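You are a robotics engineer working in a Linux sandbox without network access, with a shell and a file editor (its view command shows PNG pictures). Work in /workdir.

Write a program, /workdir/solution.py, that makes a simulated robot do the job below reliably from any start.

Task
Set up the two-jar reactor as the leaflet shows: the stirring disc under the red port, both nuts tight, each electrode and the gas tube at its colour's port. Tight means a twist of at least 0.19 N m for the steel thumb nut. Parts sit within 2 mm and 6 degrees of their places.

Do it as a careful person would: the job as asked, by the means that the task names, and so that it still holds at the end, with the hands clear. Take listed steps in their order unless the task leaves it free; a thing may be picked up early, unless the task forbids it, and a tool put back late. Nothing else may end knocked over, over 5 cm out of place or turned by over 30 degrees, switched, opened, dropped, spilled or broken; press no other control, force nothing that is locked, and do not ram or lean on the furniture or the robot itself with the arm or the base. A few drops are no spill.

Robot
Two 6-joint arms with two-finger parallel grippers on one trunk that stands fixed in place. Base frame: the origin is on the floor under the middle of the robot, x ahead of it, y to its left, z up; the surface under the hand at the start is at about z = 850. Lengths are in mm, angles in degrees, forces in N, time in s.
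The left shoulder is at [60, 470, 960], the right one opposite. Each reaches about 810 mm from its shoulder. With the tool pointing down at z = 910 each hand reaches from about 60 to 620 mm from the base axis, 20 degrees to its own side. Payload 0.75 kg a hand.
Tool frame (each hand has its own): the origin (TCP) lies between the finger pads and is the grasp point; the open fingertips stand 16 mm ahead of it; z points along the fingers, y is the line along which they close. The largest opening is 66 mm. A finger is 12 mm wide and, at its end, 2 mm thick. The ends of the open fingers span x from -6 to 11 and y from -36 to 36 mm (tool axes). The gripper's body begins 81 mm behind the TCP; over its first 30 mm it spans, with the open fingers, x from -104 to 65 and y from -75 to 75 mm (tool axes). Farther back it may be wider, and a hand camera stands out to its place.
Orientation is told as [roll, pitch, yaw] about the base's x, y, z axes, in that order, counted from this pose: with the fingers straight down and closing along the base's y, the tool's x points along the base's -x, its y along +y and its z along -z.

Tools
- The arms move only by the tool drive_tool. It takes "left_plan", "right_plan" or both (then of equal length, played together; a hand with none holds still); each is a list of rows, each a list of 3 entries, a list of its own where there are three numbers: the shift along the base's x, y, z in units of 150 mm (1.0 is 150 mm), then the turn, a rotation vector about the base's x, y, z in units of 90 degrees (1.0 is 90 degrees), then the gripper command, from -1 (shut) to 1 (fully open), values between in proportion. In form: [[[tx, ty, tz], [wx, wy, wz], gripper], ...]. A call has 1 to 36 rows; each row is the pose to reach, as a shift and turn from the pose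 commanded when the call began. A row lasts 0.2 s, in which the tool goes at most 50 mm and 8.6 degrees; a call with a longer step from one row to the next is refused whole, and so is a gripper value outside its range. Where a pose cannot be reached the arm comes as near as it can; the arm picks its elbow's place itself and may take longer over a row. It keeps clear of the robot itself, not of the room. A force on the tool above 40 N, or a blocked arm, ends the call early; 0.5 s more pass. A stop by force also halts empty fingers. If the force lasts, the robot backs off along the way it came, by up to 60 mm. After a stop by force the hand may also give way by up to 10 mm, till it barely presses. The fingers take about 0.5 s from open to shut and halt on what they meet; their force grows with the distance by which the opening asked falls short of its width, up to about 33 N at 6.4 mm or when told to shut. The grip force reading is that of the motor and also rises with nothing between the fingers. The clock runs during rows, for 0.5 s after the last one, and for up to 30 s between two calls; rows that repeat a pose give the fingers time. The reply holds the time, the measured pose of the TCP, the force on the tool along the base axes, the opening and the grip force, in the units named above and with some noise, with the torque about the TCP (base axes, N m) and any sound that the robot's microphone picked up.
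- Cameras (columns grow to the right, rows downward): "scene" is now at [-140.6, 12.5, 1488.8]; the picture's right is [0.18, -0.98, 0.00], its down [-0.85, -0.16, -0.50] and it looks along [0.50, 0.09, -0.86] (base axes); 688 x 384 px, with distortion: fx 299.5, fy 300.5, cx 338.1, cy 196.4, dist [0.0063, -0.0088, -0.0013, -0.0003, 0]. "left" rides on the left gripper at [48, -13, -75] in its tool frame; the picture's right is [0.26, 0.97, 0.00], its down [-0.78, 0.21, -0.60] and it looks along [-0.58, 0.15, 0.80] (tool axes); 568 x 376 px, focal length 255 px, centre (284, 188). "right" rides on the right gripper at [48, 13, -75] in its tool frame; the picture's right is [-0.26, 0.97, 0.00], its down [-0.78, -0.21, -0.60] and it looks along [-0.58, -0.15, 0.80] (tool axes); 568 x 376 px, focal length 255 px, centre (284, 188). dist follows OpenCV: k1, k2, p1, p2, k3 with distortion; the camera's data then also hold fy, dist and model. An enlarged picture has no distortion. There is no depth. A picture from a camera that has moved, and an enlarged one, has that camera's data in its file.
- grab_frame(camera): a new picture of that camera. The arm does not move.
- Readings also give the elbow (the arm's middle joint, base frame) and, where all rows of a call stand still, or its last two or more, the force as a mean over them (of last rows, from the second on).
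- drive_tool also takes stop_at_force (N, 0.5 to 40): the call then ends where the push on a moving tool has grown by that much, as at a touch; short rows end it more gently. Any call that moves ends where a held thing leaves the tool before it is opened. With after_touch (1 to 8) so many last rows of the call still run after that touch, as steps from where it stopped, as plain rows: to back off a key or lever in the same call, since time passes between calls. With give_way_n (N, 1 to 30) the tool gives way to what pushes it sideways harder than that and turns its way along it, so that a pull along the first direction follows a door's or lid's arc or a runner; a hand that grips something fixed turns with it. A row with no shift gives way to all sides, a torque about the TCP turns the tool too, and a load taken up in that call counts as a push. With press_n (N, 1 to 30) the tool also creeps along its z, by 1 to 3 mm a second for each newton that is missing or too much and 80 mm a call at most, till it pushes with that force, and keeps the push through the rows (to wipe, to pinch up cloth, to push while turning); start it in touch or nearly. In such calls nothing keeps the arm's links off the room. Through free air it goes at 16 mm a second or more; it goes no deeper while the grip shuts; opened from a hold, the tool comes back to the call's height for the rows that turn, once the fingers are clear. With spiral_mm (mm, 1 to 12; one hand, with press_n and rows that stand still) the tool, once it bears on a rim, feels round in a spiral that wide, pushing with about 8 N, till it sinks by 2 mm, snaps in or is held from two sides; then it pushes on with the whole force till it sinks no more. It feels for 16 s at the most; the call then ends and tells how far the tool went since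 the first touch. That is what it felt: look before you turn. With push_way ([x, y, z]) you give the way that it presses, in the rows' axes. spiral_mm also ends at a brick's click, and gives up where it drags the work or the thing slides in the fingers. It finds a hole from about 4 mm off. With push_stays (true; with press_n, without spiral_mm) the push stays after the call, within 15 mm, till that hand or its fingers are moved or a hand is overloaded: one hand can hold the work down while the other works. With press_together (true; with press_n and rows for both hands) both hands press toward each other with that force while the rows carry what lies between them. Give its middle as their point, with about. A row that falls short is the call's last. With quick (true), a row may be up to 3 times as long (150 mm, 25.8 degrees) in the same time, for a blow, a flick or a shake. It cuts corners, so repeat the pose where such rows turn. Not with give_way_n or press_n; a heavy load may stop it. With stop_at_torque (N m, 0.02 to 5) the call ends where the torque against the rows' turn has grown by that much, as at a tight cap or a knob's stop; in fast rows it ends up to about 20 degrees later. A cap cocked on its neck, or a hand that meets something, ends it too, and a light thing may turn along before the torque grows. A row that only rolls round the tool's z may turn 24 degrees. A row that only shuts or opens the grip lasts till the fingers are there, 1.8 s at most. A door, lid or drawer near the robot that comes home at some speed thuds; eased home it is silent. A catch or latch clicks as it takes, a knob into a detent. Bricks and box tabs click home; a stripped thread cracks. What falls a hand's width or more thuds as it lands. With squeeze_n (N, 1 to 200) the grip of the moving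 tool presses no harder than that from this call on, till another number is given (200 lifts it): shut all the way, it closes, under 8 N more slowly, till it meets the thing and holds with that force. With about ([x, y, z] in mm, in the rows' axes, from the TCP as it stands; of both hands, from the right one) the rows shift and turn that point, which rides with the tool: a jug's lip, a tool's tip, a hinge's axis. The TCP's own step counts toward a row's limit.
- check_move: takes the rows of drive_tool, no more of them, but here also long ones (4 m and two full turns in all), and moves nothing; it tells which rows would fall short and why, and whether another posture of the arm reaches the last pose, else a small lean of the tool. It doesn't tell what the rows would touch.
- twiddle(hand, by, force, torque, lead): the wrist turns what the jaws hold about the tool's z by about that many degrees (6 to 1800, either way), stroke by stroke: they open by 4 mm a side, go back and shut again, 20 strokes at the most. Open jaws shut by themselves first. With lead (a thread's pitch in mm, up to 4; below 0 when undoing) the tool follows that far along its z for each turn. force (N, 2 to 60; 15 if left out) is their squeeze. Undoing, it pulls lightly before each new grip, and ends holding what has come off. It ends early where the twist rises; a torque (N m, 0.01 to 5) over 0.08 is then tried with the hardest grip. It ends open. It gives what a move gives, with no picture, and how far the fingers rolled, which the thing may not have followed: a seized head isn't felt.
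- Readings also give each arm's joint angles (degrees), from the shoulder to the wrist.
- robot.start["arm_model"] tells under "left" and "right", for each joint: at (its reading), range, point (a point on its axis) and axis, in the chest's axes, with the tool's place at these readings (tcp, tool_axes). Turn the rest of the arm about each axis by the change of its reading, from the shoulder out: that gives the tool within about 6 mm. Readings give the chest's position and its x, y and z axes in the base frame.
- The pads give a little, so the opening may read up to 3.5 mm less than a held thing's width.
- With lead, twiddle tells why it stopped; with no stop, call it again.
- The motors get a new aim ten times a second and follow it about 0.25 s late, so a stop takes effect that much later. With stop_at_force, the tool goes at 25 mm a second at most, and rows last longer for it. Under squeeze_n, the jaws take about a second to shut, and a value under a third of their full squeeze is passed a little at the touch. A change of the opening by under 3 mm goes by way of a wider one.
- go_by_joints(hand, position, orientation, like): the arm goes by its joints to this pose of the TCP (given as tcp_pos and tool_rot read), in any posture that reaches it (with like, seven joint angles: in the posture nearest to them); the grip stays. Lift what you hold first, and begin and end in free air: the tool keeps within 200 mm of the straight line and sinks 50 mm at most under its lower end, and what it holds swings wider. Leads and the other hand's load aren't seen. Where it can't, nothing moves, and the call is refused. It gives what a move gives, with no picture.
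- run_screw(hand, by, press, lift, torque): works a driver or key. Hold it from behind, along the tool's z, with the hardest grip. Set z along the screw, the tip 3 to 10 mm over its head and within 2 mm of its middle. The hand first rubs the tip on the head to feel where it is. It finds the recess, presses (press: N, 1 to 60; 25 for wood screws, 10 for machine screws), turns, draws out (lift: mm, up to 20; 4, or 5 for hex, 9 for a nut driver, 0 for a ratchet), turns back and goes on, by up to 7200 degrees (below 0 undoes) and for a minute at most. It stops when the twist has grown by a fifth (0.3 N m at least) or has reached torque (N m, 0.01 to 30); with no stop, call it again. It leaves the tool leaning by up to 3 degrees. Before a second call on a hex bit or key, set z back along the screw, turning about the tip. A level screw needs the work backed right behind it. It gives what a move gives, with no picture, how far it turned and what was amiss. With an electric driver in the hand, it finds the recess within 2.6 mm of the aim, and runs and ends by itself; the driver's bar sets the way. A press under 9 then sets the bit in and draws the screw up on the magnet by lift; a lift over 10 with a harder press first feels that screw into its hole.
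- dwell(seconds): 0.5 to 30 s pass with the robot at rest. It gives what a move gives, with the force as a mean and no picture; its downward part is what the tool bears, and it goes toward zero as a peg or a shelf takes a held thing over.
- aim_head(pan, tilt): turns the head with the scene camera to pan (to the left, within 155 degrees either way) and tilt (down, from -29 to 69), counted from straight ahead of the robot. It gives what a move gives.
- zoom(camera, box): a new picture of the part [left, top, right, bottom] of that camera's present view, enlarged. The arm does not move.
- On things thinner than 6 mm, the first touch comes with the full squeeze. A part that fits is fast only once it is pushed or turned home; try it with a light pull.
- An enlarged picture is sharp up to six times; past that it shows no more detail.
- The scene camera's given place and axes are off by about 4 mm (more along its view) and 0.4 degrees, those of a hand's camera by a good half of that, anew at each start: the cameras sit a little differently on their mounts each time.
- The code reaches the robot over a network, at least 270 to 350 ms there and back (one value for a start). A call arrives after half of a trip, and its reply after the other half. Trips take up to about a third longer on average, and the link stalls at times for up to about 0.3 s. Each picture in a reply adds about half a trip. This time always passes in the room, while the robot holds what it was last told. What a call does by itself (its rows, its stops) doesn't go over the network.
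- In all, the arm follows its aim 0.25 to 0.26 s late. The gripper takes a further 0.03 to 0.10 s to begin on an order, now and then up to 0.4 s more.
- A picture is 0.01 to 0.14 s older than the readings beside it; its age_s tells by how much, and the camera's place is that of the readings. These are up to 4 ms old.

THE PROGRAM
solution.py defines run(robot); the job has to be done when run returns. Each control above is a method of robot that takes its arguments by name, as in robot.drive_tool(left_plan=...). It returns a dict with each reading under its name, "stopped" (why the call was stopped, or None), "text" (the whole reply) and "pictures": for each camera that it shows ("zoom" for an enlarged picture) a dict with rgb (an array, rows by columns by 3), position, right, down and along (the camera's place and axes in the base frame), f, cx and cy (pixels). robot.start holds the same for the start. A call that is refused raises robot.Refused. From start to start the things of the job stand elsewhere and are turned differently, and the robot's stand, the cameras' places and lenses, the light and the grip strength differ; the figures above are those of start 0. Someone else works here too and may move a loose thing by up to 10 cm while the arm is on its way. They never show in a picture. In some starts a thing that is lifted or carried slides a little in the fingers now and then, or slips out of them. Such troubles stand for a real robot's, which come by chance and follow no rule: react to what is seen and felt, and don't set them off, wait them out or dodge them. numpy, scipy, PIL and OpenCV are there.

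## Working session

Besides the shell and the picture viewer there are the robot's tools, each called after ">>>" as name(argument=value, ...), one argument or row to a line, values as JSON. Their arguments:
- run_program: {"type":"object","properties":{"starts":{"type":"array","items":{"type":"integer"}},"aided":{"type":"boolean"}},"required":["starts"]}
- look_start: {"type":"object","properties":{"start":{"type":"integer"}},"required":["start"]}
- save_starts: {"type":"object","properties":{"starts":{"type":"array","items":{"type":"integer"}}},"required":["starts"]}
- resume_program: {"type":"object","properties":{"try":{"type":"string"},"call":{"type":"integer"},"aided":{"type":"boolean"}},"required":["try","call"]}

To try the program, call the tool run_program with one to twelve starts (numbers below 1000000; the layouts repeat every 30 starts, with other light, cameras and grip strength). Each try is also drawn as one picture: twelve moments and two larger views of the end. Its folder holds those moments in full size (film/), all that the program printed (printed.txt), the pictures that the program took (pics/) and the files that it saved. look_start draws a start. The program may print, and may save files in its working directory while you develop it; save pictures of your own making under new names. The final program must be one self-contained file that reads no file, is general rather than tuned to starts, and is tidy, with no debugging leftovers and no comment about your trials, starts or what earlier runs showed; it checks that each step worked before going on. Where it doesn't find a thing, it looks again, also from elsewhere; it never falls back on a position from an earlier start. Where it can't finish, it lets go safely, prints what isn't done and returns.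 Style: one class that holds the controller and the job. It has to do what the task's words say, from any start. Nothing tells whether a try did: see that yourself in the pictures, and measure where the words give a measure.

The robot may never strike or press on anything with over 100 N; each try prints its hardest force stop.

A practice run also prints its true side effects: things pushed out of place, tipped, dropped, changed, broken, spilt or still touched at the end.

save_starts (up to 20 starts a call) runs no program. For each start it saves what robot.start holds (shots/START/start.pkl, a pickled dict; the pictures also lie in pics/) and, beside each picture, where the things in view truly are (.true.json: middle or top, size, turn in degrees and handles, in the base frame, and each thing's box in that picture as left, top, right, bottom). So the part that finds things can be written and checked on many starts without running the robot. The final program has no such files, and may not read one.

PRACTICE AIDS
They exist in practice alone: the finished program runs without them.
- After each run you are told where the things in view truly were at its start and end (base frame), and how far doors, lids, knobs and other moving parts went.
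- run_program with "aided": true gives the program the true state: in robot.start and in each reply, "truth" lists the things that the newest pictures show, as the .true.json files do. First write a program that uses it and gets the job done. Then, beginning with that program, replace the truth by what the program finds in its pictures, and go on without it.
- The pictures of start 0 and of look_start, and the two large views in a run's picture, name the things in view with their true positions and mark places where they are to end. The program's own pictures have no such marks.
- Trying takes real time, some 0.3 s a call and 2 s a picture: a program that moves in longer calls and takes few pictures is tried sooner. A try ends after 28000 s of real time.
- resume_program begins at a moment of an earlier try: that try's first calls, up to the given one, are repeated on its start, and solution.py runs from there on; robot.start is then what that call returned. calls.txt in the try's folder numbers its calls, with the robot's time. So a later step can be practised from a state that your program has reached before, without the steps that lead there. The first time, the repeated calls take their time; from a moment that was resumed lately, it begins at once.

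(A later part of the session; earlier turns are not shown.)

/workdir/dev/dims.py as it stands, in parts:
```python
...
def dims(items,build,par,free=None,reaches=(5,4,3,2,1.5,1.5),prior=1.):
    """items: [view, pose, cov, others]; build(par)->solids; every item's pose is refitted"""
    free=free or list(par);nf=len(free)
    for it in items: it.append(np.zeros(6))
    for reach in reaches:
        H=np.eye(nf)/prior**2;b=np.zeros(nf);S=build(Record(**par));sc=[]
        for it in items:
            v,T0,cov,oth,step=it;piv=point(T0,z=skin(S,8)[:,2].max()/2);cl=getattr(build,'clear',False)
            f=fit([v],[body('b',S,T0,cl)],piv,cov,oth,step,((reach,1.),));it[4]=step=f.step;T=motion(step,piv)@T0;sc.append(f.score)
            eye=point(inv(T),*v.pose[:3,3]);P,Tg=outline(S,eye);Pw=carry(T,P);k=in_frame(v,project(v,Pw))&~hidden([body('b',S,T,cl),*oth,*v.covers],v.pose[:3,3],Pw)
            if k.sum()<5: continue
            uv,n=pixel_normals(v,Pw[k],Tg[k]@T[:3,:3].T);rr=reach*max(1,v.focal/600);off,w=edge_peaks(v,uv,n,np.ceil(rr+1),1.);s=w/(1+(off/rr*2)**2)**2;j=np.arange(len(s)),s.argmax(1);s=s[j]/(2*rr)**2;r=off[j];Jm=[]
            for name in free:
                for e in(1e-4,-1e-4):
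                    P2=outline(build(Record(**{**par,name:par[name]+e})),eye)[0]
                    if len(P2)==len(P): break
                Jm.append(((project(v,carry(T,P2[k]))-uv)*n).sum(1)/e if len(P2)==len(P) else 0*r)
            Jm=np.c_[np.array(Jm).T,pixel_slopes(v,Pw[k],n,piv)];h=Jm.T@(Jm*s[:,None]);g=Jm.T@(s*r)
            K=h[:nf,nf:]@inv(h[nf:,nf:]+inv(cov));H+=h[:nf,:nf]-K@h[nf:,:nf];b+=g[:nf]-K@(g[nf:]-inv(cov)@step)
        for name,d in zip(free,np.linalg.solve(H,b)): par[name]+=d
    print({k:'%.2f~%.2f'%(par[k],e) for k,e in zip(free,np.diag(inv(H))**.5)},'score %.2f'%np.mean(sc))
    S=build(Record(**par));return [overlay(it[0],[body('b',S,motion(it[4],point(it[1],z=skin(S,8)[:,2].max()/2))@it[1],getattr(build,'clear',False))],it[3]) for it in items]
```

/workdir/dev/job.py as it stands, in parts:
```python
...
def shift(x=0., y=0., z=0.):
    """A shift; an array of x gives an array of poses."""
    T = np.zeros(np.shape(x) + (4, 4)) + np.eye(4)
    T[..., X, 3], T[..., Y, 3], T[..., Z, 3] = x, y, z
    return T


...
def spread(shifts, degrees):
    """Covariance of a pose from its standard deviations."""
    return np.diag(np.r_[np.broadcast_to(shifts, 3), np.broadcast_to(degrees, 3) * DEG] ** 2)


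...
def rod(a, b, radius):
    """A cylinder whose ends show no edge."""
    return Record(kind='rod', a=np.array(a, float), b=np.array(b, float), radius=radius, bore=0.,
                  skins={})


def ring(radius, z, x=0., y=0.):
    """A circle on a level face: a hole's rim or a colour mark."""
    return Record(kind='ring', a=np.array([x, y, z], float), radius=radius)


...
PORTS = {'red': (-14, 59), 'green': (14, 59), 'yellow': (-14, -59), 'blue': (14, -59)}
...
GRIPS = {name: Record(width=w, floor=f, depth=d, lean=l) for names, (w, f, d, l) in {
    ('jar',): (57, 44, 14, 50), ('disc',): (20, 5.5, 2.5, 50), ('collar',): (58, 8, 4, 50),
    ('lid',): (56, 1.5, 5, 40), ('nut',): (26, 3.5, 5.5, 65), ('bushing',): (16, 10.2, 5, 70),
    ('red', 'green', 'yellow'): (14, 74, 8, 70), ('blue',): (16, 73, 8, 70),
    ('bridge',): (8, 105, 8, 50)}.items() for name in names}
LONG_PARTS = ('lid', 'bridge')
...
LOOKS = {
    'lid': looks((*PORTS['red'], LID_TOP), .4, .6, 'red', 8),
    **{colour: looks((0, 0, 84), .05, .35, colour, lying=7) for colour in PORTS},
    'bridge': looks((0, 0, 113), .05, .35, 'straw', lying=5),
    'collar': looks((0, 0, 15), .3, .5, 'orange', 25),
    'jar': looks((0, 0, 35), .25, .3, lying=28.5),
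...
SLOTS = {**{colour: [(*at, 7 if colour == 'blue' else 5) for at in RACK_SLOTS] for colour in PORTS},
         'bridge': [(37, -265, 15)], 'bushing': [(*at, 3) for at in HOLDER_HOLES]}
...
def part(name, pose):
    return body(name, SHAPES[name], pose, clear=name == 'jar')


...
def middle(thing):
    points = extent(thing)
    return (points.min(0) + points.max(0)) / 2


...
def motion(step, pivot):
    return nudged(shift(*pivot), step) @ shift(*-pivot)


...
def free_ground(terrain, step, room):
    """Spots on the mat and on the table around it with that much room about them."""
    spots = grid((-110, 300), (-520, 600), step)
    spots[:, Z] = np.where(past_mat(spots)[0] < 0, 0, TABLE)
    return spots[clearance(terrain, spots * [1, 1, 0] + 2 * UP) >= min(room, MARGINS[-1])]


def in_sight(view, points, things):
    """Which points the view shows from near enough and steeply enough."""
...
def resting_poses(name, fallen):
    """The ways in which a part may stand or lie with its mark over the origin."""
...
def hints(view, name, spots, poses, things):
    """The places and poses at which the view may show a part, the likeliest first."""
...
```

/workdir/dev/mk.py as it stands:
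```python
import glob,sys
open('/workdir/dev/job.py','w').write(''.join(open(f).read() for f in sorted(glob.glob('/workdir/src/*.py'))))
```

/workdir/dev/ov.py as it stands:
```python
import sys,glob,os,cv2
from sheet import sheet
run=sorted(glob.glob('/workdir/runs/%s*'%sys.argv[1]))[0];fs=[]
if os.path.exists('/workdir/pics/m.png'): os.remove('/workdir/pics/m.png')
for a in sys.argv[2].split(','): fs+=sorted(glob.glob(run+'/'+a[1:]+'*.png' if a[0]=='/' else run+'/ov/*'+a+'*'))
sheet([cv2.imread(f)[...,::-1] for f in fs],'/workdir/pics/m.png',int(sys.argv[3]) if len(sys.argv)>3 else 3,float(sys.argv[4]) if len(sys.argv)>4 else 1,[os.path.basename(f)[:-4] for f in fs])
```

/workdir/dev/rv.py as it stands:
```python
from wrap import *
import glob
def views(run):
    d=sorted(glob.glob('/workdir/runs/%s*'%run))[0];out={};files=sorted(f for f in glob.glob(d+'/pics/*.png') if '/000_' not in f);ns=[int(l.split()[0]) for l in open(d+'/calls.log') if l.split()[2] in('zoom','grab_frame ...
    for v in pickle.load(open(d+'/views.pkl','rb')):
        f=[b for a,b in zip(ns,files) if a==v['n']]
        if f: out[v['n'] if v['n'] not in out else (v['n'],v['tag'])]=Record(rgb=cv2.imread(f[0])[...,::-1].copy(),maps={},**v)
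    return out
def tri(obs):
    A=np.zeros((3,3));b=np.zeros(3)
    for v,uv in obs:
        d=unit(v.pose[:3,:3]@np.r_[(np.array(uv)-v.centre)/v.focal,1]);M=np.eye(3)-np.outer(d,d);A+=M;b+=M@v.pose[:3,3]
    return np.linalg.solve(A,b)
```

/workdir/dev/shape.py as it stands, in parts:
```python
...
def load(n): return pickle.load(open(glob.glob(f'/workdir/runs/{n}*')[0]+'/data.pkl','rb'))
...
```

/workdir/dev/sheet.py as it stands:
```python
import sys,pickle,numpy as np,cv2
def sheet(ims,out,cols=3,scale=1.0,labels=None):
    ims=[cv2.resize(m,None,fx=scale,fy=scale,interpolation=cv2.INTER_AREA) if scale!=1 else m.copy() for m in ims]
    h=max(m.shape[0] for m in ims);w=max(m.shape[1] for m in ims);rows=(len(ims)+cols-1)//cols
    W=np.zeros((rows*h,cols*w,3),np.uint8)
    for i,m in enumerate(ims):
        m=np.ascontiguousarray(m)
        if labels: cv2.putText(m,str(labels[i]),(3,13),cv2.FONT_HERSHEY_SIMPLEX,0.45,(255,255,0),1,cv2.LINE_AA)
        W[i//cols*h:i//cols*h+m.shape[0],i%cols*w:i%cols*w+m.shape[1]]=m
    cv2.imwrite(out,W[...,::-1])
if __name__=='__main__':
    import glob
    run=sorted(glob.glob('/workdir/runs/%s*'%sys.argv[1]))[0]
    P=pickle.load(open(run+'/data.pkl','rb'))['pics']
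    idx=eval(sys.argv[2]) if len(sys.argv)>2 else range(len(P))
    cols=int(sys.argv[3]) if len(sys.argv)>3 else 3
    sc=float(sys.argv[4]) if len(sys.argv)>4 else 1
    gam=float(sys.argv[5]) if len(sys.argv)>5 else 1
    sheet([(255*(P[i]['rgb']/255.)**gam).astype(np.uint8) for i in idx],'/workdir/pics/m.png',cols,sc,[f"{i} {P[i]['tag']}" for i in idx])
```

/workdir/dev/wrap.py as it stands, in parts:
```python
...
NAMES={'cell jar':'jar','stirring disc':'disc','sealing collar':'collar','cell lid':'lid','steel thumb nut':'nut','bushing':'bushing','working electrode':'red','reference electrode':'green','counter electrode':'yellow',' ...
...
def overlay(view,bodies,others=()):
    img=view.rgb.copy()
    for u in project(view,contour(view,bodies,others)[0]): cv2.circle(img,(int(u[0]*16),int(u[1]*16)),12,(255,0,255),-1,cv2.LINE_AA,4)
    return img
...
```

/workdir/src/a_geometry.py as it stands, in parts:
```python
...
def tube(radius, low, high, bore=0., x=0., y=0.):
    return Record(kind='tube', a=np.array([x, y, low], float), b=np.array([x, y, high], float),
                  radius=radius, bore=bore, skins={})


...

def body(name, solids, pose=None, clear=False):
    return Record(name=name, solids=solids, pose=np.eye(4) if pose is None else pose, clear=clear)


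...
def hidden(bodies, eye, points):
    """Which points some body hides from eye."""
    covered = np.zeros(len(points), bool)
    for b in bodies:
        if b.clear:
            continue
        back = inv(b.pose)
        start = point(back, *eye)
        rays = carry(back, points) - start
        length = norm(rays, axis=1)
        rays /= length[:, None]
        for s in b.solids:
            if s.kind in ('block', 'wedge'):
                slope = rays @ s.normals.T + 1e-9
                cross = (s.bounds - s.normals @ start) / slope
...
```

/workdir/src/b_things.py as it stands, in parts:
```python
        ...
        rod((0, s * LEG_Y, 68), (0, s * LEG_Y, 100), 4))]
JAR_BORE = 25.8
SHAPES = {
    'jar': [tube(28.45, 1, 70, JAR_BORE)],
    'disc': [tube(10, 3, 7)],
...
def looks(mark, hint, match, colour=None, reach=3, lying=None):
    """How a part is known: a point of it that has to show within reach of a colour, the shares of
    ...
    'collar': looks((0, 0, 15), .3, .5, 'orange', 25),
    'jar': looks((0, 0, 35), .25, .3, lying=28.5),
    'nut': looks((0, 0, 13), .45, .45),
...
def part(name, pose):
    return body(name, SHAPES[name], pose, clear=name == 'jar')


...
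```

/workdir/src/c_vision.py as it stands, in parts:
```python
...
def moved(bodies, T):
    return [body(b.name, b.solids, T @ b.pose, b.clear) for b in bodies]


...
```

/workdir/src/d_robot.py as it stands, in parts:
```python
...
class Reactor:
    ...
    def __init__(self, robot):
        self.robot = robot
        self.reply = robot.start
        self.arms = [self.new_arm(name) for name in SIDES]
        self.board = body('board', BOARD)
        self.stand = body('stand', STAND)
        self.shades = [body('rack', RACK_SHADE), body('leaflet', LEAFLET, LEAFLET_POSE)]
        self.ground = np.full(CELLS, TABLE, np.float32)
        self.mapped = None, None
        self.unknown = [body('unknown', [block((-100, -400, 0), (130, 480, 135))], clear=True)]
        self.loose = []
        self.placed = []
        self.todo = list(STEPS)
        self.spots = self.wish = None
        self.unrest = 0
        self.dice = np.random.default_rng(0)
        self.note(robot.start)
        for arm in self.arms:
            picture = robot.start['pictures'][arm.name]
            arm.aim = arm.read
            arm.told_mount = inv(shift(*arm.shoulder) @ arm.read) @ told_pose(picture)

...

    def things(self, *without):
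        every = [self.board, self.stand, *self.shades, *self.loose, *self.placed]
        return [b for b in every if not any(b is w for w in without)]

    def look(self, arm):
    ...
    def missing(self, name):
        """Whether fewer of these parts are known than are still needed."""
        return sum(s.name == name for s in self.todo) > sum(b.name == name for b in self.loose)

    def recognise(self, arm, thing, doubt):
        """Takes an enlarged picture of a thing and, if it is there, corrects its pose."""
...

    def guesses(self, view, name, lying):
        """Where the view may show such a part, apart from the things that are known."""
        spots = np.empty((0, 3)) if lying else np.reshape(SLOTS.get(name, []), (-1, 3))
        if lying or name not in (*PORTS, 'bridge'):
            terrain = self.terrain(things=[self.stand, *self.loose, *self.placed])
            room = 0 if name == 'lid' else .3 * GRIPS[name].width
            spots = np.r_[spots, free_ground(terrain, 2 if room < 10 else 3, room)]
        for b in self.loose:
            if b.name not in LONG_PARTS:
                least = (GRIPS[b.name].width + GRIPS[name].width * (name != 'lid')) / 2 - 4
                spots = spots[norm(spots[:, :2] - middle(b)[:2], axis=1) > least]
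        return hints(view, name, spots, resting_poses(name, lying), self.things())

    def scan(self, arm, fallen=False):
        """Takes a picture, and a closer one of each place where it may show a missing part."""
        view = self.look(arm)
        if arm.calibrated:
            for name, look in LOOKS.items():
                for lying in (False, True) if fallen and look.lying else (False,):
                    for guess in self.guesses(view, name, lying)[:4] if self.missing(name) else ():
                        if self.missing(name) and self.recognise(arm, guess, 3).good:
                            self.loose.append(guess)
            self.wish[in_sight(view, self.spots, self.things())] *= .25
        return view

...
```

```bash
cd /workdir; python3 - <<'E'
p='src/d_robot.py'; s=open(p).read()
a=s.index("    def guesses(self, view, name, lying):")
b=s.index("            self.wish[in_sight(view, self.spots, self.things())] *= .25")
s=s[:a]+'''    def vacant(self, name, spots):
        """At which spots such a part could stand without running into one that is known."""
        free = np.ones(spots.shape[:-1], bool)
        for b in self.loose:
            if b.name not in LONG_PARTS:
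                least = (GRIPS[b.name].width + GRIPS[name].width * (name != 'lid')) / 2 - 4
                free &= norm(spots[..., :2] - middle(b)[:2], axis=-1) > least
        return free

    def guesses(self, view, name, lying):
        """Where the view may show such a part, apart from the things that are known."""
        spots = np.empty((0, 3)) if lying else np.reshape(SLOTS.get(name, []), (-1, 3))
        if lying or name not in (*PORTS, 'bridge'):
            terrain = self.terrain(things=[self.stand, *self.loose, *self.placed])
            room = 0 if name == 'lid' else .3 * GRIPS[name].width
            spots = np.r_[spots, free_ground(terrain, 2 if room < 10 else 3, room)]
        spots = spots[self.vacant(name, spots)]
        return hints(view, name, spots, resting_poses(name, lying), self.things())

    def scan(self, arm, fallen=False):
        """Takes a picture, and a closer one of each place where it may show a missing part."""
        view = self.look(arm)
        if arm.calibrated:
            for name, look in LOOKS.items():
                for lying in (False, True) if fallen and look.lying else (False,):
                    for guess in self.guesses(view, name, lying)[:4] if self.missing(name) else ():
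                        if (self.missing(name) and self.recognise(arm, guess, 3).good
                                and self.vacant(name, middle(guess))):
                            self.loose.append(guess)
'''+s[b:]
open(p,'w').write(s)
E
python3 dev/mk.py; cat > dev/t_jar.py <<'E'
from dims import *
import sys
items=[]
for run in sys.argv[1:]:
  for d in sorted(glob.glob('/workdir/runs/%s*'%run)):
    name=os.path.basename(d)
    good={int(l.split()[0]) for l in open(d+'/log.txt') if 'see_jar' in l and 'True' in l}
    for k,v in views(name).items():
        if v.tag=='see_jar' and v.n in good: items.append([v,v.bodies[0][1],spread((2,2,.5),.5),[]])
print(len(items))
def build(p): return [rod((0,0,p.low),(0,0,p.top),p.r),ring(p.r2,p.top),ring(p.bore,p.top),ring(p.rb,p.low)]
ims=dims(items,build,dict(r=28.,r2=28.,bore=25.8,top=70.,low=1.,rb=28.),['r','r2','bore','rb'])
from sheet import sheet
sheet(ims[:6],'/workdir/pics/m.png',2,1.,['']*6)
E
cd dev; python3 t_jar.py 022
```

```text
2
{'r': '28.03~0.13', 'r2': '28.07~0.15', 'bore': '25.05~0.15', 'rb': '27.65~1.00'} score 0.82
```

View /workdir/pics/m.png

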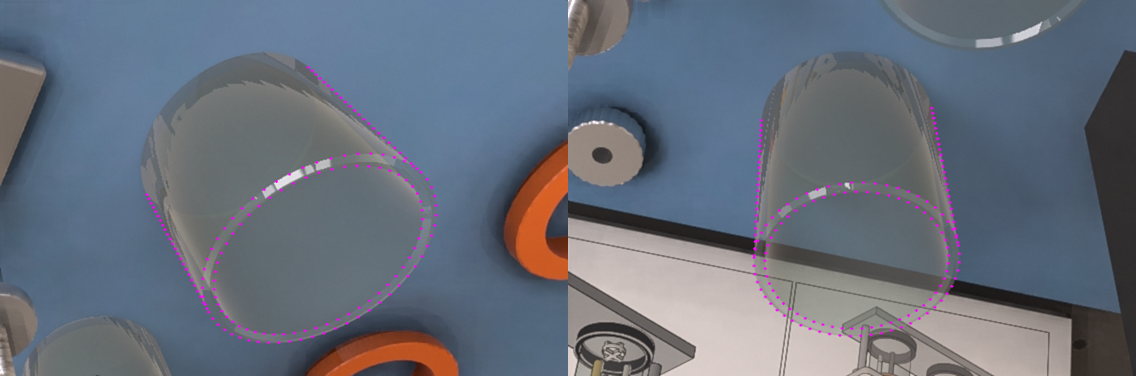

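```bash
cd /workdir; grep -n "clear" src/*.py | grep -v clearance; python3 - <<'E'
import re
def sub(p,a,b,n=1):
    s=open(p).read(); assert a in s,(p,a); open(p,'w').write(s.replace(a,b))
sub('src/a_geometry.py','''def body(name, solids, pose=None, clear=False):
    return Record(name=name, solids=solids, pose=np.eye(4) if pose is None else pose, clear=clear)''','''def body(name, solids, pose=None):
    return Record(name=name, solids=solids, pose=np.eye(4) if pose is None else pose)''')
sub('src/a_geometry.py','''        if b.clear:
            continue
''','')
sub('src/b_things.py',", pose, clear=name == 'jar')",", pose)")
sub('src/b_things.py',"JAR_BORE = 25.8","JAR_BORE = 25.")
sub('src/b_things.py',"[tube(28.45, 1, 70, JAR_BORE)]","[tube(28, .5, 70), ring(JAR_BORE, 70)]")
sub('src/c_vision.py',"T @ b.pose, b.clear)","T @ b.pose)")
sub('src/d_robot.py',"135))], clear=True)]","135))])]")
sub('src/d_robot.py','''    def things(self, *without):
        every = [self.board, self.stand, *self.shades, *self.loose, *self.placed]
        return [b for b in every if not any(b is w for w in without)]''','''    def things(self, *without):
        """The things that can't be seen through."""
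        every = [self.board, self.stand, *self.shades, *self.loose, *self.placed]
        return [b for b in every if b.name != 'jar' and not any(b is w for w in without)]''')
sub('src/b_things.py',"looks((0, 0, 35), .25, .3, lying=28.5)","looks((0, 0, 35), .25, .4, lying=28)")
sub('dev/dims.py',",cl)",")")
sub('dev/dims.py',",getattr(build,'clear',False))],it[3])",")],it[3])")
E
python3 dev/mk.py
```

```text
src/a_geometry.py:129:def body(name, solids, pose=None, clear=False):
src/a_geometry.py:130:    return Record(name=name, solids=solids, pose=np.eye(4) if pose is None else pose, clear=clear)
src/a_geometry.py:181:        if b.clear:
src/b_things.py:134:    return body(name, SHAPES[name], pose, clear=name == 'jar')
src/c_vision.py:46:    """An edge field in which all clear edges count alike."""
src/c_vision.py:98:    """For each of 8 directions, the clearest edge across it within reach pixels."""
src/c_vision.py:123:    return [body(b.name, b.solids, T @ b.pose, b.clear) for b in bodies]
src/d_robot.py:21:        self.unknown = [body('unknown', [block((-100, -400, 0), (130, 480, 135))], clear=True)]
src/e_handling.py:266:    def release(self, arm, play=8, clear=12):
src/e_handling.py:271:        self.glide(arm, shift(z=overhang(thing, self.tool(arm)) + clear) @ self.tool(arm), 8)
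```

>>> run_program(
  starts=[1,2,4,6,10,13,16,19],
  aided=true,
)

```text
start 1: the program ran to its end; ended at 108 s after 59 calls; force stops 0; side effects: none; picture: runs/023_start1/film.png
truly, at the start (base frame, mm): cell jar middle [378.0, 298.0, 891.0], turned -40.0 degrees; sealing collar middle [379.0, 439.0, 863.0], turned 55.0 degrees; cell jar middle [491.0, 229.0, 891.0], turned -28.0 degrees; sealing collar middle [524.0, 431.0, 863.0], turned 49.0 degrees; stirring disc middle [446.0, 349.0, 861.0], turned 126.0 degrees; cell lid middle [393.0, -205.0, 861.0], turned -90.0 degrees; bushing middle [378.0, 191.0, 865.0], turned 80.0 degrees; bushing middle [349.0, -6.0, 865.0], turned -178.0 degrees; working electrode middle [530.0, -295.0, 912.0], turned -90.0 degrees; reference electrode middle [530.0, -115.0, 912.0], turned -90.0 degrees; counter electrode middle [530.0, -175.0, 912.0], turned -90.0 degrees; gas tube middle [530.0, -235.0, 915.0], turned -90.0 degrees; salt bridge middle [472.0, -205.0, 930.0], turned -90.0 degrees; steel thumb nut middle [530.0, 165.0, 862.0], turned -90.0 degrees; steel thumb nut middle [525.0, -55.0, 862.0], turned -80.0 degrees; jar stand middle [435.0, 60.0, 913.0], turned -90.0 degrees
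truly, at the end (base frame, mm): cell jar middle [378.0, 298.0, 891.0], turned -40.0 degrees; sealing collar middle [379.0, 439.0, 863.0], turned 55.0 degrees; cell jar middle [491.0, 229.0, 891.0], turned -28.0 degrees; sealing collar middle [524.0, 431.0, 863.0], turned 49.0 degrees; stirring disc middle [446.0, 349.0, 861.0], turned 126.0 degrees; cell lid middle [393.0, -205.0, 861.0], turned -90.0 degrees; bushing middle [537.0, 60.0, 868.0], turned -70.0 degrees; bushing middle [349.0, -6.0, 865.0], turned -178.0 degrees; working electrode middle [530.0, -295.0, 912.0], turned -90.0 degrees; reference electrode middle [530.0, -115.0, 912.0], turned -90.0 degrees; counter electrode middle [530.0, -175.0, 912.0], turned -90.0 degrees; gas tube middle [530.0, -235.0, 915.0], turned -90.0 degrees; salt bridge middle [472.0, -205.0, 930.0], turned -90.0 degrees; steel thumb nut middle [530.0, 165.0, 862.0], turned -90.0 degrees; steel thumb nut middle [525.0, -55.0, 862.0], turned -80.0 degrees; set-up board middle [455.0, 60.0, 891.0], turned -90.0 degrees
survey 105s 45 pics cpu 46 missing []

start 2: the program ran to its end; ended at 114 s after 56 calls; force stops 0; side effects: none; picture: runs/023_start2/film.png
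truly, at the start (base frame, mm): cell jar middle [357.0, 190.0, 891.0], turned -90.0 degrees; sealing collar middle [339.0, 317.0, 863.0], turned 94.0 degrees; cell jar middle [455.0, 190.0, 891.0], turned -90.0 degrees; sealing collar middle [431.0, 302.0, 863.0], turned -114.0 degrees; stirring disc middle [383.0, 408.0, 858.0], turned 29.0 degrees; cell lid middle [369.0, -293.0, 861.0], turned 91.0 degrees; bushing middle [454.0, -19.0, 864.0], turned -96.0 degrees; bushing middle [309.0, 107.0, 865.0], turned 59.0 degrees; working electrode middle [480.0, -345.0, 912.0], turned -90.0 degrees; reference electrode middle [480.0, -165.0, 912.0], turned -90.0 degrees; counter electrode middle [480.0, -225.0, 912.0], turned -90.0 degrees; gas tube middle [480.0, -285.0, 915.0], turned -90.0 degrees; salt bridge middle [422.0, -255.0, 930.0], turned -90.0 degrees; steel thumb nut middle [480.0, 115.0, 862.0], turned -90.0 degrees; jar stand middle [385.0, 10.0, 913.0], turned -90.0 degrees; set-up board middle [405.0, 10.0, 891.0], turned -90.0 degrees
truly, at the end (base frame, mm): cell jar middle [357.0, 190.0, 891.0], turned -90.0 degrees; sealing collar middle [339.0, 317.0, 863.0], turned 94.0 degrees; cell jar middle [455.0, 190.0, 891.0], turned -90.0 degrees; sealing collar middle [431.0, 302.0, 863.0], turned -114.0 degrees; stirring disc middle [383.0, 408.0, 858.0], turned 29.0 degrees; cell lid middle [369.0, -293.0, 861.0], turned 91.0 degrees; bushing middle [454.0, -19.0, 864.0], turned -96.0 degrees; bushing middle [309.0, 107.0, 865.0], turned 59.0 degrees; working electrode middle [480.0, -345.0, 912.0], turned -90.0 degrees; reference electrode middle [480.0, -165.0, 912.0], turned -90.0 degrees; counter electrode middle [480.0, -225.0, 912.0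], turned -90.0 degrees; gas tube middle [480.0, -285.0, 915.0], turned -90.0 degrees; salt bridge middle [422.0, -255.0, 930.0], turned -90.0 degrees; steel thumb nut middle [480.0, 115.0, 862.0], turned -90.0 degrees; steel thumb nut middle [458.0, -88.0, 862.0], turned 178.0 degrees; jar stand middle [385.0, 10.0, 913.0], turned -90.0 degrees
survey 111s 43 pics cpu 54 missing [] disc(0,398):3mm,17deg bushing(50,-28):18mm,0deg

start 4: the program ran to its end; ended at 104 s after 44 calls; force stops 0; side effects: none; picture: runs/023_start4/film.png
truly, at the start (base frame, mm): cell jar middle [369.0, 182.0, 891.0], turned -70.0 degrees; sealing collar middle [334.0, 334.0, 863.0], turned 36.0 degrees; cell jar middle [474.0, 200.0, 891.0], turned -5.0 degrees; sealing collar middle [395.0, 482.0, 857.0], turned 54.0 degrees; cell lid middle [352.0, -318.0, 861.0], turned 98.0 degrees; bushing middle [396.0, -151.0, 865.0], turned -89.0 degrees; bushing middle [485.0, 288.0, 865.0], turned -88.0 degrees; working electrode middle [480.0, -345.0, 912.0], turned -90.0 degrees; reference electrode middle [480.0, -165.0, 912.0], turned -90.0 degrees; counter electrode middle [480.0, -225.0, 912.0], turned -90.0 degrees; gas tube middle [480.0, -285.0, 915.0], turned -90.0 degrees; salt bridge middle [422.0, -255.0, 930.0], turned -90.0 degrees; steel thumb nut middle [480.0, 115.0, 862.0], turned -90.0 degrees; steel thumb nut middle [480.0, -95.0, 862.0], turned -90.0 degrees; set-up board middle [405.0, 10.0, 891.0], turned -90.0 degrees; jar stand middle [385.0, 10.0, 913.0], turned -90.0 degrees
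truly, at the end (base frame, mm): cell jar middle [369.0, 182.0, 891.0], turned -70.0 degrees; sealing collar middle [334.0, 334.0, 863.0], turned 36.0 degrees; cell jar middle [474.0, 200.0, 891.0], turned -5.0 degrees; sealing collar middle [395.0, 482.0, 857.0], turned 54.0 degrees; stirring disc middle [424.0, 324.0, 861.0], turned -50.0 degrees; cell lid middle [352.0, -318.0, 861.0], turned 98.0 degrees; bushing middle [485.0, 288.0, 865.0], turned -88.0 degrees; bushing middle [487.0, -40.0, 868.0], turned -90.0 degrees; working electrode middle [480.0, -345.0, 912.0], turned -90.0 degrees; reference electrode middle [480.0, -165.0, 912.0], turned -90.0 degrees; counter electrode middle [480.0, -225.0, 912.0], turned -90.0 degrees; gas tube middle [480.0, -285.0, 915.0], turned -90.0 degrees; salt bridge middle [422.0, -255.0, 930.0], turned -90.0 degrees; steel thumb nut middle [480.0, 115.0, 862.0], turned -90.0 degrees; red lead middle [645.0, -412.0, 852.0]; red crocodile clip middle [571.0, -221.0, 855.0], turned 0.0 degrees
survey 102s 32 pics cpu 51 missing [] disc(39,316):3mm,0deg

start 6: the program ran to its end; ended at 277 s after 147 calls; force stops 0; side effects: none; picture: runs/023_start6/film.png
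truly, at the start (base frame, mm): cell jar middle [251.0, 173.0, 891.0], turned -132.0 degrees; sealing collar middle [231.0, 328.0, 863.0], turned -160.0 degrees; cell jar middle [362.0, 299.0, 891.0], turned 39.0 degrees; sealing collar middle [345.0, 465.0, 857.0], turned -42.0 degrees; stirring disc middle [305.0, 362.0, 861.0], turned -90.0 degrees; cell lid middle [243.0, -255.0, 861.0], turned -90.0 degrees; bushing middle [352.0, 55.0, 865.0], turned 134.0 degrees; bushing middle [353.0, -54.0, 865.0], turned 32.0 degrees; working electrode middle [380.0, -345.0, 912.0], turned -90.0 degrees; reference electrode middle [380.0, -165.0, 912.0], turned -90.0 degrees; counter electrode middle [380.0, -225.0, 912.0], turned -90.0 degrees; gas tube middle [380.0, -285.0, 915.0], turned -90.0 degrees; salt bridge middle [322.0, -255.0, 930.0], turned -90.0 degrees; steel thumb nut middle [380.0, 115.0, 862.0], turned -90.0 degrees; steel thumb nut middle [380.0, -95.0, 862.0], turned -90.0 degrees; jar stand middle [285.0, 10.0, 913.0], turned -90.0 degrees
truly, at the end (base frame, mm): cell jar middle [251.0, 173.0, 891.0], turned -132.0 degrees; sealing collar middle [231.0, 328.0, 863.0], turned -160.0 degrees; cell jar middle [362.0, 299.0, 891.0], turned 39.0 degrees; sealing collar middle [345.0, 465.0, 857.0], turned -42.0 degrees; stirring disc middle [305.0, 362.0, 861.0], turned -90.0 degrees; cell lid middle [243.0, -255.0, 861.0], turned -90.0 degrees; bushing middle [352.0, 55.0, 865.0], turned 134.0 degrees; bushing middle [353.0, -54.0, 865.0], turned 32.0 degrees; bushing middle [428.0, -228.0, 859.0], turned 1.0 degrees; working electrode middle [380.0, -345.0, 912.0], turned -90.0 degrees; reference electrode middle [380.0, -165.0, 912.0], turned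 -90.0 degrees; counter electrode middle [380.0, -225.0, 912.0], turned -90.0 degrees; gas tube middle [380.0, -285.0, 915.0], turned -90.0 degrees; salt bridge middle [322.0, -255.0, 930.0], turned -90.0 degrees; steel thumb nut middle [380.0, 115.0, 862.0], turned -90.0 degrees; steel thumb nut middle [380.0, -95.0, 862.0], turned -90.0 degrees
survey 268s 117 pics cpu 120 missing [] nut(69,46):64mm,0deg bushing(197,-423):192mm,90deg

start 10: the program ran to its end; ended at 93 s after 47 calls; force stops 0; side effects: none; picture: runs/023_start10/film.png
truly, at the start (base frame, mm): cell jar middle [407.0, 240.0, 891.0], turned -90.0 degrees; sealing collar middle [391.0, 438.0, 863.0], turned -178.0 degrees; cell jar middle [505.0, 240.0, 891.0], turned -90.0 degrees; sealing collar middle [477.0, 460.0, 862.0], turned 5.0 degrees; stirring disc middle [446.0, 336.0, 861.0], turned 149.0 degrees; cell lid middle [401.0, -263.0, 861.0], turned 101.0 degrees; bushing middle [529.0, 348.0, 865.0], turned -33.0 degrees; working electrode middle [530.0, -295.0, 912.0], turned -90.0 degrees; reference electrode middle [530.0, -115.0, 912.0], turned -90.0 degrees; counter electrode middle [530.0, -175.0, 912.0], turned -90.0 degrees; gas tube middle [530.0, -235.0, 915.0], turned -90.0 degrees; salt bridge middle [472.0, -205.0, 930.0], turned -90.0 degrees; steel thumb nut middle [530.0, 165.0, 862.0], turned -90.0 degrees; steel thumb nut middle [530.0, -45.0, 862.0], turned -90.0 degrees; jar stand middle [435.0, 60.0, 913.0], turned -90.0 degrees; notebook middle [480.0, -645.0, 856.0], turned -94.0 degrees
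truly, at the end (base frame, mm): cell jar middle [407.0, 240.0, 891.0], turned -90.0 degrees; sealing collar middle [391.0, 438.0, 863.0], turned -178.0 degrees; cell jar middle [505.0, 240.0, 891.0], turned -90.0 degrees; sealing collar middle [477.0, 460.0, 862.0], turned 5.0 degrees; stirring disc middle [446.0, 336.0, 861.0], turned 149.0 degrees; cell lid middle [401.0, -263.0, 861.0], turned 101.0 degrees; bushing middle [572.0, -240.0, 859.0], turned 4.0 degrees; bushing middle [529.0, 348.0, 865.0], turned -33.0 degrees; bushing middle [589.0, -118.0, 859.0], turned -81.0 degrees; working electrode middle [530.0, -295.0, 912.0], turned -90.0 degrees; reference electrode middle [530.0, -115.0, 912.0], turned -90.0 degrees; counter electrode middle [530.0, -175.0, 912.0], turned -90.0 degrees; gas tube middle [530.0, -235.0, 915.0], turned -90.0 degrees; salt bridge middle [472.0, -205.0, 930.0], turned -90.0 degrees; steel thumb nut middle [530.0, 165.0, 862.0], turned -90.0 degrees; steel thumb nut middle [530.0, -45.0, 862.0], turned -90.0 degrees
survey 86s 35 pics cpu 40 missing [] nut(93,-103):3mm,0deg disc(10,279):3mm,0deg collar(42,399):2mm,11deg

start 13: the program ran to its end; ended at 190 s after 98 calls; force stops 0; side effects: none; picture: runs/023_start13/film.png
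truly, at the start (base frame, mm): cell jar middle [407.0, 190.0, 891.0], turned -90.0 degrees; sealing collar middle [449.0, 304.0, 863.0], turned -91.0 degrees; cell jar middle [492.0, 195.0, 891.0], turned 100.0 degrees; sealing collar middle [377.0, 387.0, 863.0], turned -51.0 degrees; cell lid middle [373.0, -244.0, 861.0], turned -88.0 degrees; bushing middle [547.0, 174.0, 865.0], turned -1.0 degrees; bushing middle [352.0, 222.0, 865.0], turned 48.0 degrees; bushing middle [370.0, -50.0, 865.0], turned -140.0 degrees; working electrode middle [530.0, -345.0, 912.0], turned -90.0 degrees; reference electrode middle [530.0, -165.0, 912.0], turned -90.0 degrees; counter electrode middle [530.0, -225.0, 912.0], turned -90.0 degrees; gas tube middle [530.0, -285.0, 915.0], turned -90.0 degrees; salt bridge middle [472.0, -255.0, 930.0], turned -90.0 degrees; steel thumb nut middle [507.0, 17.0, 862.0], turned -87.0 degrees; notebook middle [480.0, -695.0, 856.0], turned -94.0 degrees; jar stand middle [435.0, 10.0, 913.0], turned -90.0 degrees
truly, at the end (base frame, mm): cell jar middle [407.0, 190.0, 891.0], turned -90.0 degrees; sealing collar middle [449.0, 304.0, 863.0], turned -91.0 degrees; cell jar middle [492.0, 195.0, 891.0], turned 100.0 degrees; sealing collar middle [377.0, 387.0, 863.0], turned -51.0 degrees; stirring disc middle [455.0, 362.0, 861.0], turned -90.0 degrees; cell lid middle [373.0, -244.0, 861.0], turned -88.0 degrees; bushing middle [547.0, 174.0, 865.0], turned -1.0 degrees; bushing middle [352.0, 222.0, 865.0], turned 48.0 degrees; bushing middle [370.0, -50.0, 865.0], turned -140.0 degrees; working electrode middle [530.0, -345.0, 912.0], turned -90.0 degrees; reference electrode middle [530.0, -165.0, 912.0], turned -90.0 degrees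; gas tube middle [530.0, -285.0, 915.0], turned -90.0 degrees; salt bridge middle [472.0, -255.0, 930.0], turned -90.0 degrees; steel thumb nut middle [507.0, 17.0, 862.0], turned -87.0 degrees; two-jar reactor leaflet middle [667.0, 90.0, 983.0], turned -90.0 degrees; jar stand middle [435.0, 10.0, 913.0], turned -90.0 degrees
survey 181s 73 pics cpu 69 missing [] collar(12,297):3mm,0deg nut(-81,213):258mm,0deg bushing(-94,197):21mm,90deg

start 16: the program ran to its end; ended at 117 s after 51 calls; force stops 0; side effects: none; picture: runs/023_start16/film.png
truly, at the start (base frame, mm): cell jar middle [357.0, 290.0, 891.0], turned -90.0 degrees; sealing collar middle [468.0, 561.0, 857.0], turned -157.0 degrees; cell jar middle [455.0, 290.0, 891.0], turned -90.0 degrees; sealing collar middle [473.0, 441.0, 863.0], turned -5.0 degrees; stirring disc middle [399.0, 499.0, 861.0], turned -14.0 degrees; cell lid middle [350.0, -229.0, 861.0], turned -90.0 degrees; bushing middle [487.0, 110.0, 868.0], turned -90.0 degrees; bushing middle [302.0, 247.0, 865.0], turned 129.0 degrees; working electrode middle [480.0, -245.0, 912.0], turned -90.0 degrees; reference electrode middle [480.0, -65.0, 912.0], turned -90.0 degrees; counter electrode middle [480.0, -125.0, 912.0], turned -90.0 degrees; gas tube middle [480.0, -185.0, 915.0], turned -90.0 degrees; salt bridge middle [422.0, -155.0, 930.0], turned -90.0 degrees; steel thumb nut middle [480.0, 215.0, 862.0], turned -90.0 degrees; steel thumb nut middle [451.0, 1.0, 862.0], turned -8.0 degrees; notebook middle [430.0, -595.0, 856.0], turned -94.0 degrees
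truly, at the end (base frame, mm): cell jar middle [357.0, 290.0, 891.0], turned -90.0 degrees; sealing collar middle [468.0, 561.0, 857.0], turned -157.0 degrees; cell jar middle [455.0, 290.0, 891.0], turned -90.0 degrees; sealing collar middle [473.0, 441.0, 863.0], turned -5.0 degrees; stirring disc middle [399.0, 499.0, 861.0], turned -14.0 degrees; cell lid middle [350.0, -229.0, 861.0], turned -90.0 degrees; bushing middle [487.0, 110.0, 868.0], turned -90.0 degrees; bushing middle [302.0, 247.0, 865.0], turned 129.0 degrees; working electrode middle [480.0, -245.0, 912.0], turned -90.0 degrees; reference electrode middle [480.0, -65.0, 912.0], turned -90.0 degrees; counter electrode middle [480.0, -125.0, 912.0], turned -90.0 degrees; gas tube middle [480.0, -185.0, 915.0], turned -90.0 degrees; salt bridge middle [422.0, -155.0, 930.0], turned -90.0 degrees; steel thumb nut middle [480.0, 215.0, 862.0], turned -90.0 degrees; steel thumb nut middle [451.0, 1.0, 862.0], turned -8.0 degrees; set-up board middle [405.0, 110.0, 891.0], turned -90.0 degrees
survey 114s 36 pics cpu 47 missing [] bushing(124,-137):38mm,0deg

start 19: the program ran to its end; ended at 129 s after 48 calls; force stops 0; side effects: none; picture: runs/023_start19/film.png
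truly, at the start (base frame, mm): cell jar middle [257.0, 240.0, 891.0], turned -90.0 degrees; sealing collar middle [257.0, 335.0, 863.0], turned -90.0 degrees; cell jar middle [369.0, 277.0, 891.0], turned -160.0 degrees; sealing collar middle [381.0, 439.0, 863.0], turned 15.0 degrees; stirring disc middle [282.0, 457.0, 858.0], turned -171.0 degrees; cell lid middle [243.0, -205.0, 861.0], turned -90.0 degrees; bushing middle [387.0, 110.0, 868.0], turned -90.0 degrees; bushing middle [203.0, 311.0, 865.0], turned -36.0 degrees; bushing middle [205.0, 113.0, 865.0], turned -40.0 degrees; working electrode middle [380.0, -295.0, 912.0], turned -90.0 degrees; reference electrode middle [380.0, -115.0, 912.0], turned -90.0 degrees; counter electrode middle [380.0, -175.0, 912.0], turned -90.0 degrees; gas tube middle [380.0, -235.0, 915.0], turned -90.0 degrees; salt bridge middle [322.0, -205.0, 930.0], turned -90.0 degrees; steel thumb nut middle [370.0, 206.0, 862.0], turned 12.0 degrees; steel thumb nut middle [458.0, -103.0, 856.0], turned 169.0 degrees
truly, at the end (base frame, mm): cell jar middle [257.0, 240.0, 891.0], turned -90.0 degrees; sealing collar middle [257.0, 335.0, 863.0], turned -90.0 degrees; cell jar middle [369.0, 277.0, 891.0], turned -160.0 degrees; sealing collar middle [381.0, 439.0, 863.0], turned 15.0 degrees; stirring disc middle [282.0, 457.0, 858.0], turned -171.0 degrees; cell lid middle [243.0, -205.0, 861.0], turned -90.0 degrees; bushing middle [387.0, 110.0, 868.0], turned -90.0 degrees; bushing middle [203.0, 311.0, 865.0], turned -36.0 degrees; bushing middle [205.0, 113.0, 865.0], turned -40.0 degrees; working electrode middle [380.0, -295.0, 912.0], turned -90.0 degrees; reference electrode middle [380.0, -115.0, 912.0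], turned -90.0 degrees; counter electrode middle [380.0, -175.0, 912.0], turned -90.0 degrees; gas tube middle [380.0, -235.0, 915.0], turned -90.0 degrees; salt bridge middle [322.0, -205.0, 930.0], turned -90.0 degrees; steel thumb nut middle [370.0, 206.0, 862.0], turned 12.0 degrees; steel thumb nut middle [458.0, -103.0, 856.0], turned 169.0 degrees
survey 127s 29 pics cpu 54 missing [] disc(0,399):3mm,0deg
```

```bash
cd /workdir; cat > dev/t_see.py <<'E'
"""labels every see_ picture by the truth"""
from rv import *
import sys,re
def labelled(pats):
  for pat in pats:
    for d in sorted(glob.glob('/workdir/runs/%s*'%pat)):
        name=os.path.basename(d);cks=sorted(glob.glob(d+'/ck*.pkl'),key=lambda f:int(re.findall(r'ck(\d+)',f)[0]))
        if not cks: continue
        st=pickle.load(open(cks[0],'rb'));org=st['org']
        T=[(NAMES[t['name']],np.array(t['centre'])-org,t['tilt']) for t in st['truths'] if t['name'] in NAMES]
        lines={int(l.split()[0]):l for l in open(d+'/log.txt') if ' see_' in l}
        last=int(re.findall(r'ck(\d+)',cks[0])[0])
        for k,v in views(name+'/' if 0 else name).items():
            if v.tag.startswith('see_') and v.n<=last:
                n,pose=v.bodies[0];c=middle(part(n,pose));e=min([norm(c[:2]-t[1][:2]) for t in T if t[0]==n] or [99])
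                l=lines[v.n].split();yield Record(run=name,v=v,name=n,pose=pose,err=e,score=float(l[4]),count=int(l[6]),good='True' in l,share=float(l[-1]) if l[-1][-1]!=']' else 0,state=st)
if __name__=='__main__':
    R=list(labelled(sys.argv[1:]))
    for n in LOOKS:
        t=sorted((r.score,r.share) for r in R if r.name==n and r.err<4.5);f=sorted(((r.score,r.share,r.run[4:],r.v.n,int(r.err)) for r in R if r.name==n and r.err>=4.5),reverse=True)
        print(n,'TRUE',' '.join('%.2f/%.2f'%x for x in t[:12]));print('   FALSE(%d)'%len(f),' '.join('%.2f/%.2f@%s:%d(%d)'%x for x in f[:8]))
E
sed -i "s|d=sorted(glob.glob('/workdir/runs/%s\*'%run))\[0\]|d=sorted(glob.glob('/workdir/runs/%s*'%run),key=len)[0]|" dev/rv.py; sed -i "s|run=sorted(glob.glob('/workdir/runs/%s\*'%sys.argv\[1\]))\[0\]|run=sorted(glob.glob('/workdir/runs/%s*'%sys.argv[1]),key=len)[0]|" dev/ov.py; cd dev; python3 t_see.py 023
```

```text
lid TRUE 0.92/0.82 0.99/0.90 1.00/0.41 1.00/0.50 1.00/0.55 1.00/0.67 1.00/0.89 1.00/0.92
   FALSE(0) 
red TRUE 0.68/0.24 0.77/0.22 0.79/0.29 0.81/0.34 0.82/0.30 0.82/0.32 0.86/0.36 0.89/0.32
   FALSE(0) 
green TRUE 0.70/0.33 0.71/0.27 0.71/0.28 0.72/0.30 0.73/0.28 0.75/0.22 0.76/0.36 0.77/0.32
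   FALSE(0) 
yellow TRUE 0.67/0.32 0.72/0.37 0.75/0.37 0.76/0.29 0.79/0.33 0.80/0.29 0.82/0.27 0.82/0.28
   FALSE(0) 
blue TRUE 0.70/0.34 0.74/0.36 0.76/0.42 0.78/0.38 0.78/0.41 0.79/0.45 0.80/0.44 0.80/0.48
   FALSE(0) 
bridge TRUE 0.60/0.49 0.71/0.54 0.73/0.48 0.73/0.53 0.77/0.48 0.79/0.50 0.82/0.47 0.82/0.48
   FALSE(0) 
collar TRUE 0.79/0.75 0.83/0.62 0.84/0.50 0.84/0.83 0.85/0.87 0.85/0.89 0.86/0.88 0.88/0.82 0.88/0.86 0.88/0.87 0.88/0.88 0.88/0.88
   FALSE(0) 
jar TRUE 0.56/0.41 0.68/0.33 0.68/0.35 0.69/0.40 0.73/0.35 0.73/0.39 0.74/0.45 0.75/0.40 0.77/0.44 0.78/0.43 0.79/0.39 0.79/0.41
   FALSE(10) 0.33/0.49@start1:17(82) 0.30/0.42@start2:11(71) 0.27/0.40@start2:12(59) 0.26/0.43@start4:18(114) 0.26/0.40@start4:19(222) 0.26/0.38@start19:10(84) 0.23/0.34@start1:9(109) 0.18/0.32@start10:9(128)
nut TRUE 0.84/0.67 0.85/0.67 0.85/0.70 0.85/0.71 0.86/0.71 0.88/0.69 0.88/0.72 0.88/0.73 0.90/0.68 0.91/0.72 0.91/0.76 0.92/0.70
   FALSE(3) 0.50/0.45@start13:17(257) 0.49/0.53@start6:11(64) 0.33/0.47@start2:17(170)
disc TRUE 0.50/0.75 0.61/0.71 0.68/0.87 0.74/0.79 0.75/0.76 0.78/0.75 0.82/0.79 0.85/0.84
   FALSE(1) 0.39/0.47@start13:12(505)
bushing TRUE 0.28/0.25 0.30/0.29 0.37/0.35 0.38/0.30 0.38/0.39 0.68/0.57 0.76/0.55 0.77/0.38 0.79/0.52 0.80/0.51 0.85/0.58 0.87/0.49
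   FALSE(174) 0.55/0.34@start6:140(202) 0.48/0.37@start2:56(18) 0.45/0.40@start6:147(192) 0.45/0.35@start6:121(400) 0.42/0.26@start16:37(38) 0.41/0.36@start10:28(235) 0.40/0.40@start6:137(29) 0.40/0.31@start13:98(21)
```

```bash
cd /workdir/dev; cat > t_see2.py <<'E'
from t_see import *
from sheet import sheet
R=list(labelled(sys.argv[2:]));n=sys.argv[1]
t=sorted((r for r in R if r.name==n and r.err<4.5),key=lambda r:r.score)[:9];f=sorted((r for r in R if r.name==n and r.err>=4.5),key=lambda r:-r.score)[:7]
sheet([overlay(r.v,[part(r.name,r.pose)]) for r in t+f],'/workdir/pics/m.png',4,.7,['%s:%d %.2f e%d'%(r.run[4:],r.v.n,r.score,r.err) for r in t+f])
E
python3 t_see2.py bushing 023
```

```text
(no output)
```

View /workdir/pics/m.png

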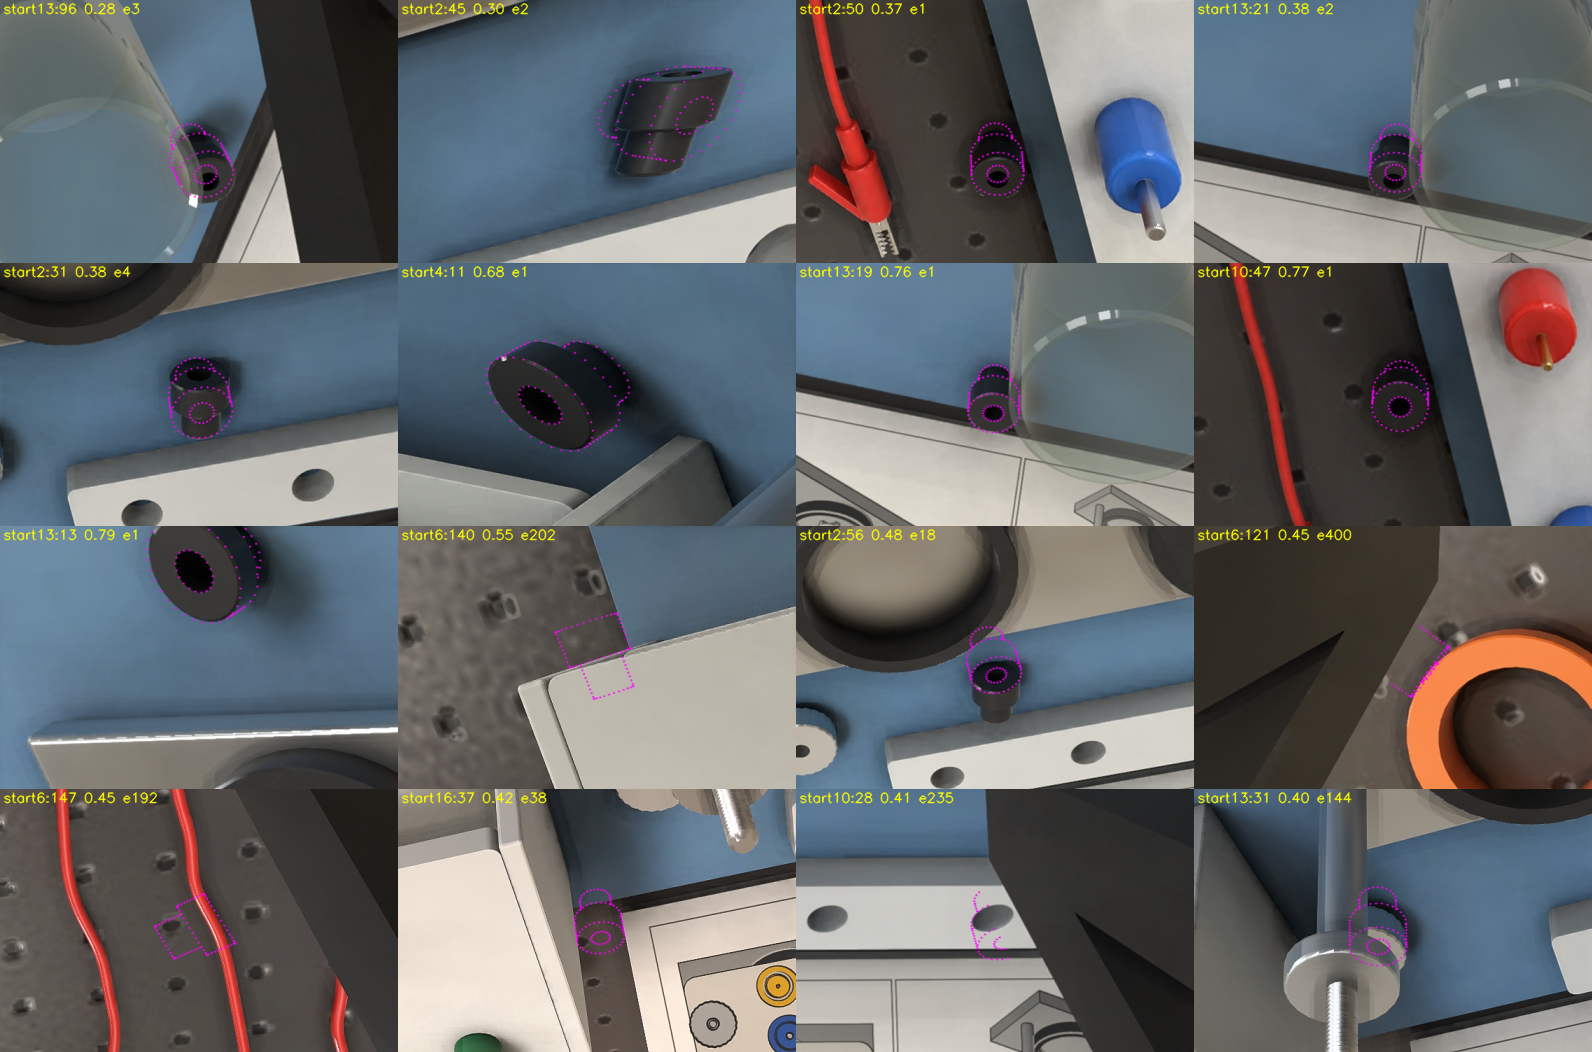

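```bash
cd /workdir/dev; cat > t_x.py <<'E'
from t_see import *
from sheet import sheet
R=[r for r in labelled(['023']) if r.name=='bushing' and r.err<4.5 and r.score<.5]
ims=[];lab=[]
for r in R:
    best=[]
    for dx in np.arange(-4,4.1,1):
        for dy in np.arange(-4,4.1,1):
            p=shift(dx,dy)@r.pose;c=middle(part('bushing',p));f=fit([r.v],[part('bushing',p)],c,spread((3,3,.6),(.6,.6,5)));best.append((f.score,dx,dy,motion(f.step,c)@p))
    b=max(best,key=lambda b:b[0]);print(r.run,r.v.n,r.score,'%.2f'%b[0],fmt(gap(b[3],r.pose)),r.v.focal, 'mm/px %.2f'%(norm(r.v.pose[:3,3]-r.pose[:3,3])/r.v.focal))
    ims+=[overlay(r.v,[part('bushing',b[3])])];lab+=['%s %d'%(r.run,r.v.n)]
sheet(ims,'/workdir/pics/m.png',3,.9,lab)
E
python3 t_x.py
```

```text
023_start13 21 0.38 0.84 [3.7 0.3 -0.0 0.0 0.0 0.0] 1531.3 mm/px 0.23
023_start13 96 0.28 0.73 [1.6 -2.4 -0.0 -0.0 0.0 0.0] 1531.1 mm/px 0.23
023_start2 31 0.38 0.44 [-4.1 0.7 0.0 0.0 0.0 0.0] 1531.1 mm/px 0.20
023_start2 45 0.3 0.31 [0.0 0.0 -0.0 0.0 -0.0 -0.0] 1531.1 mm/px 0.23
023_start2 50 0.37 0.85 [0.5 2.1 -0.0 0.0 0.0 -0.0] 1533.0 mm/px 0.23
```

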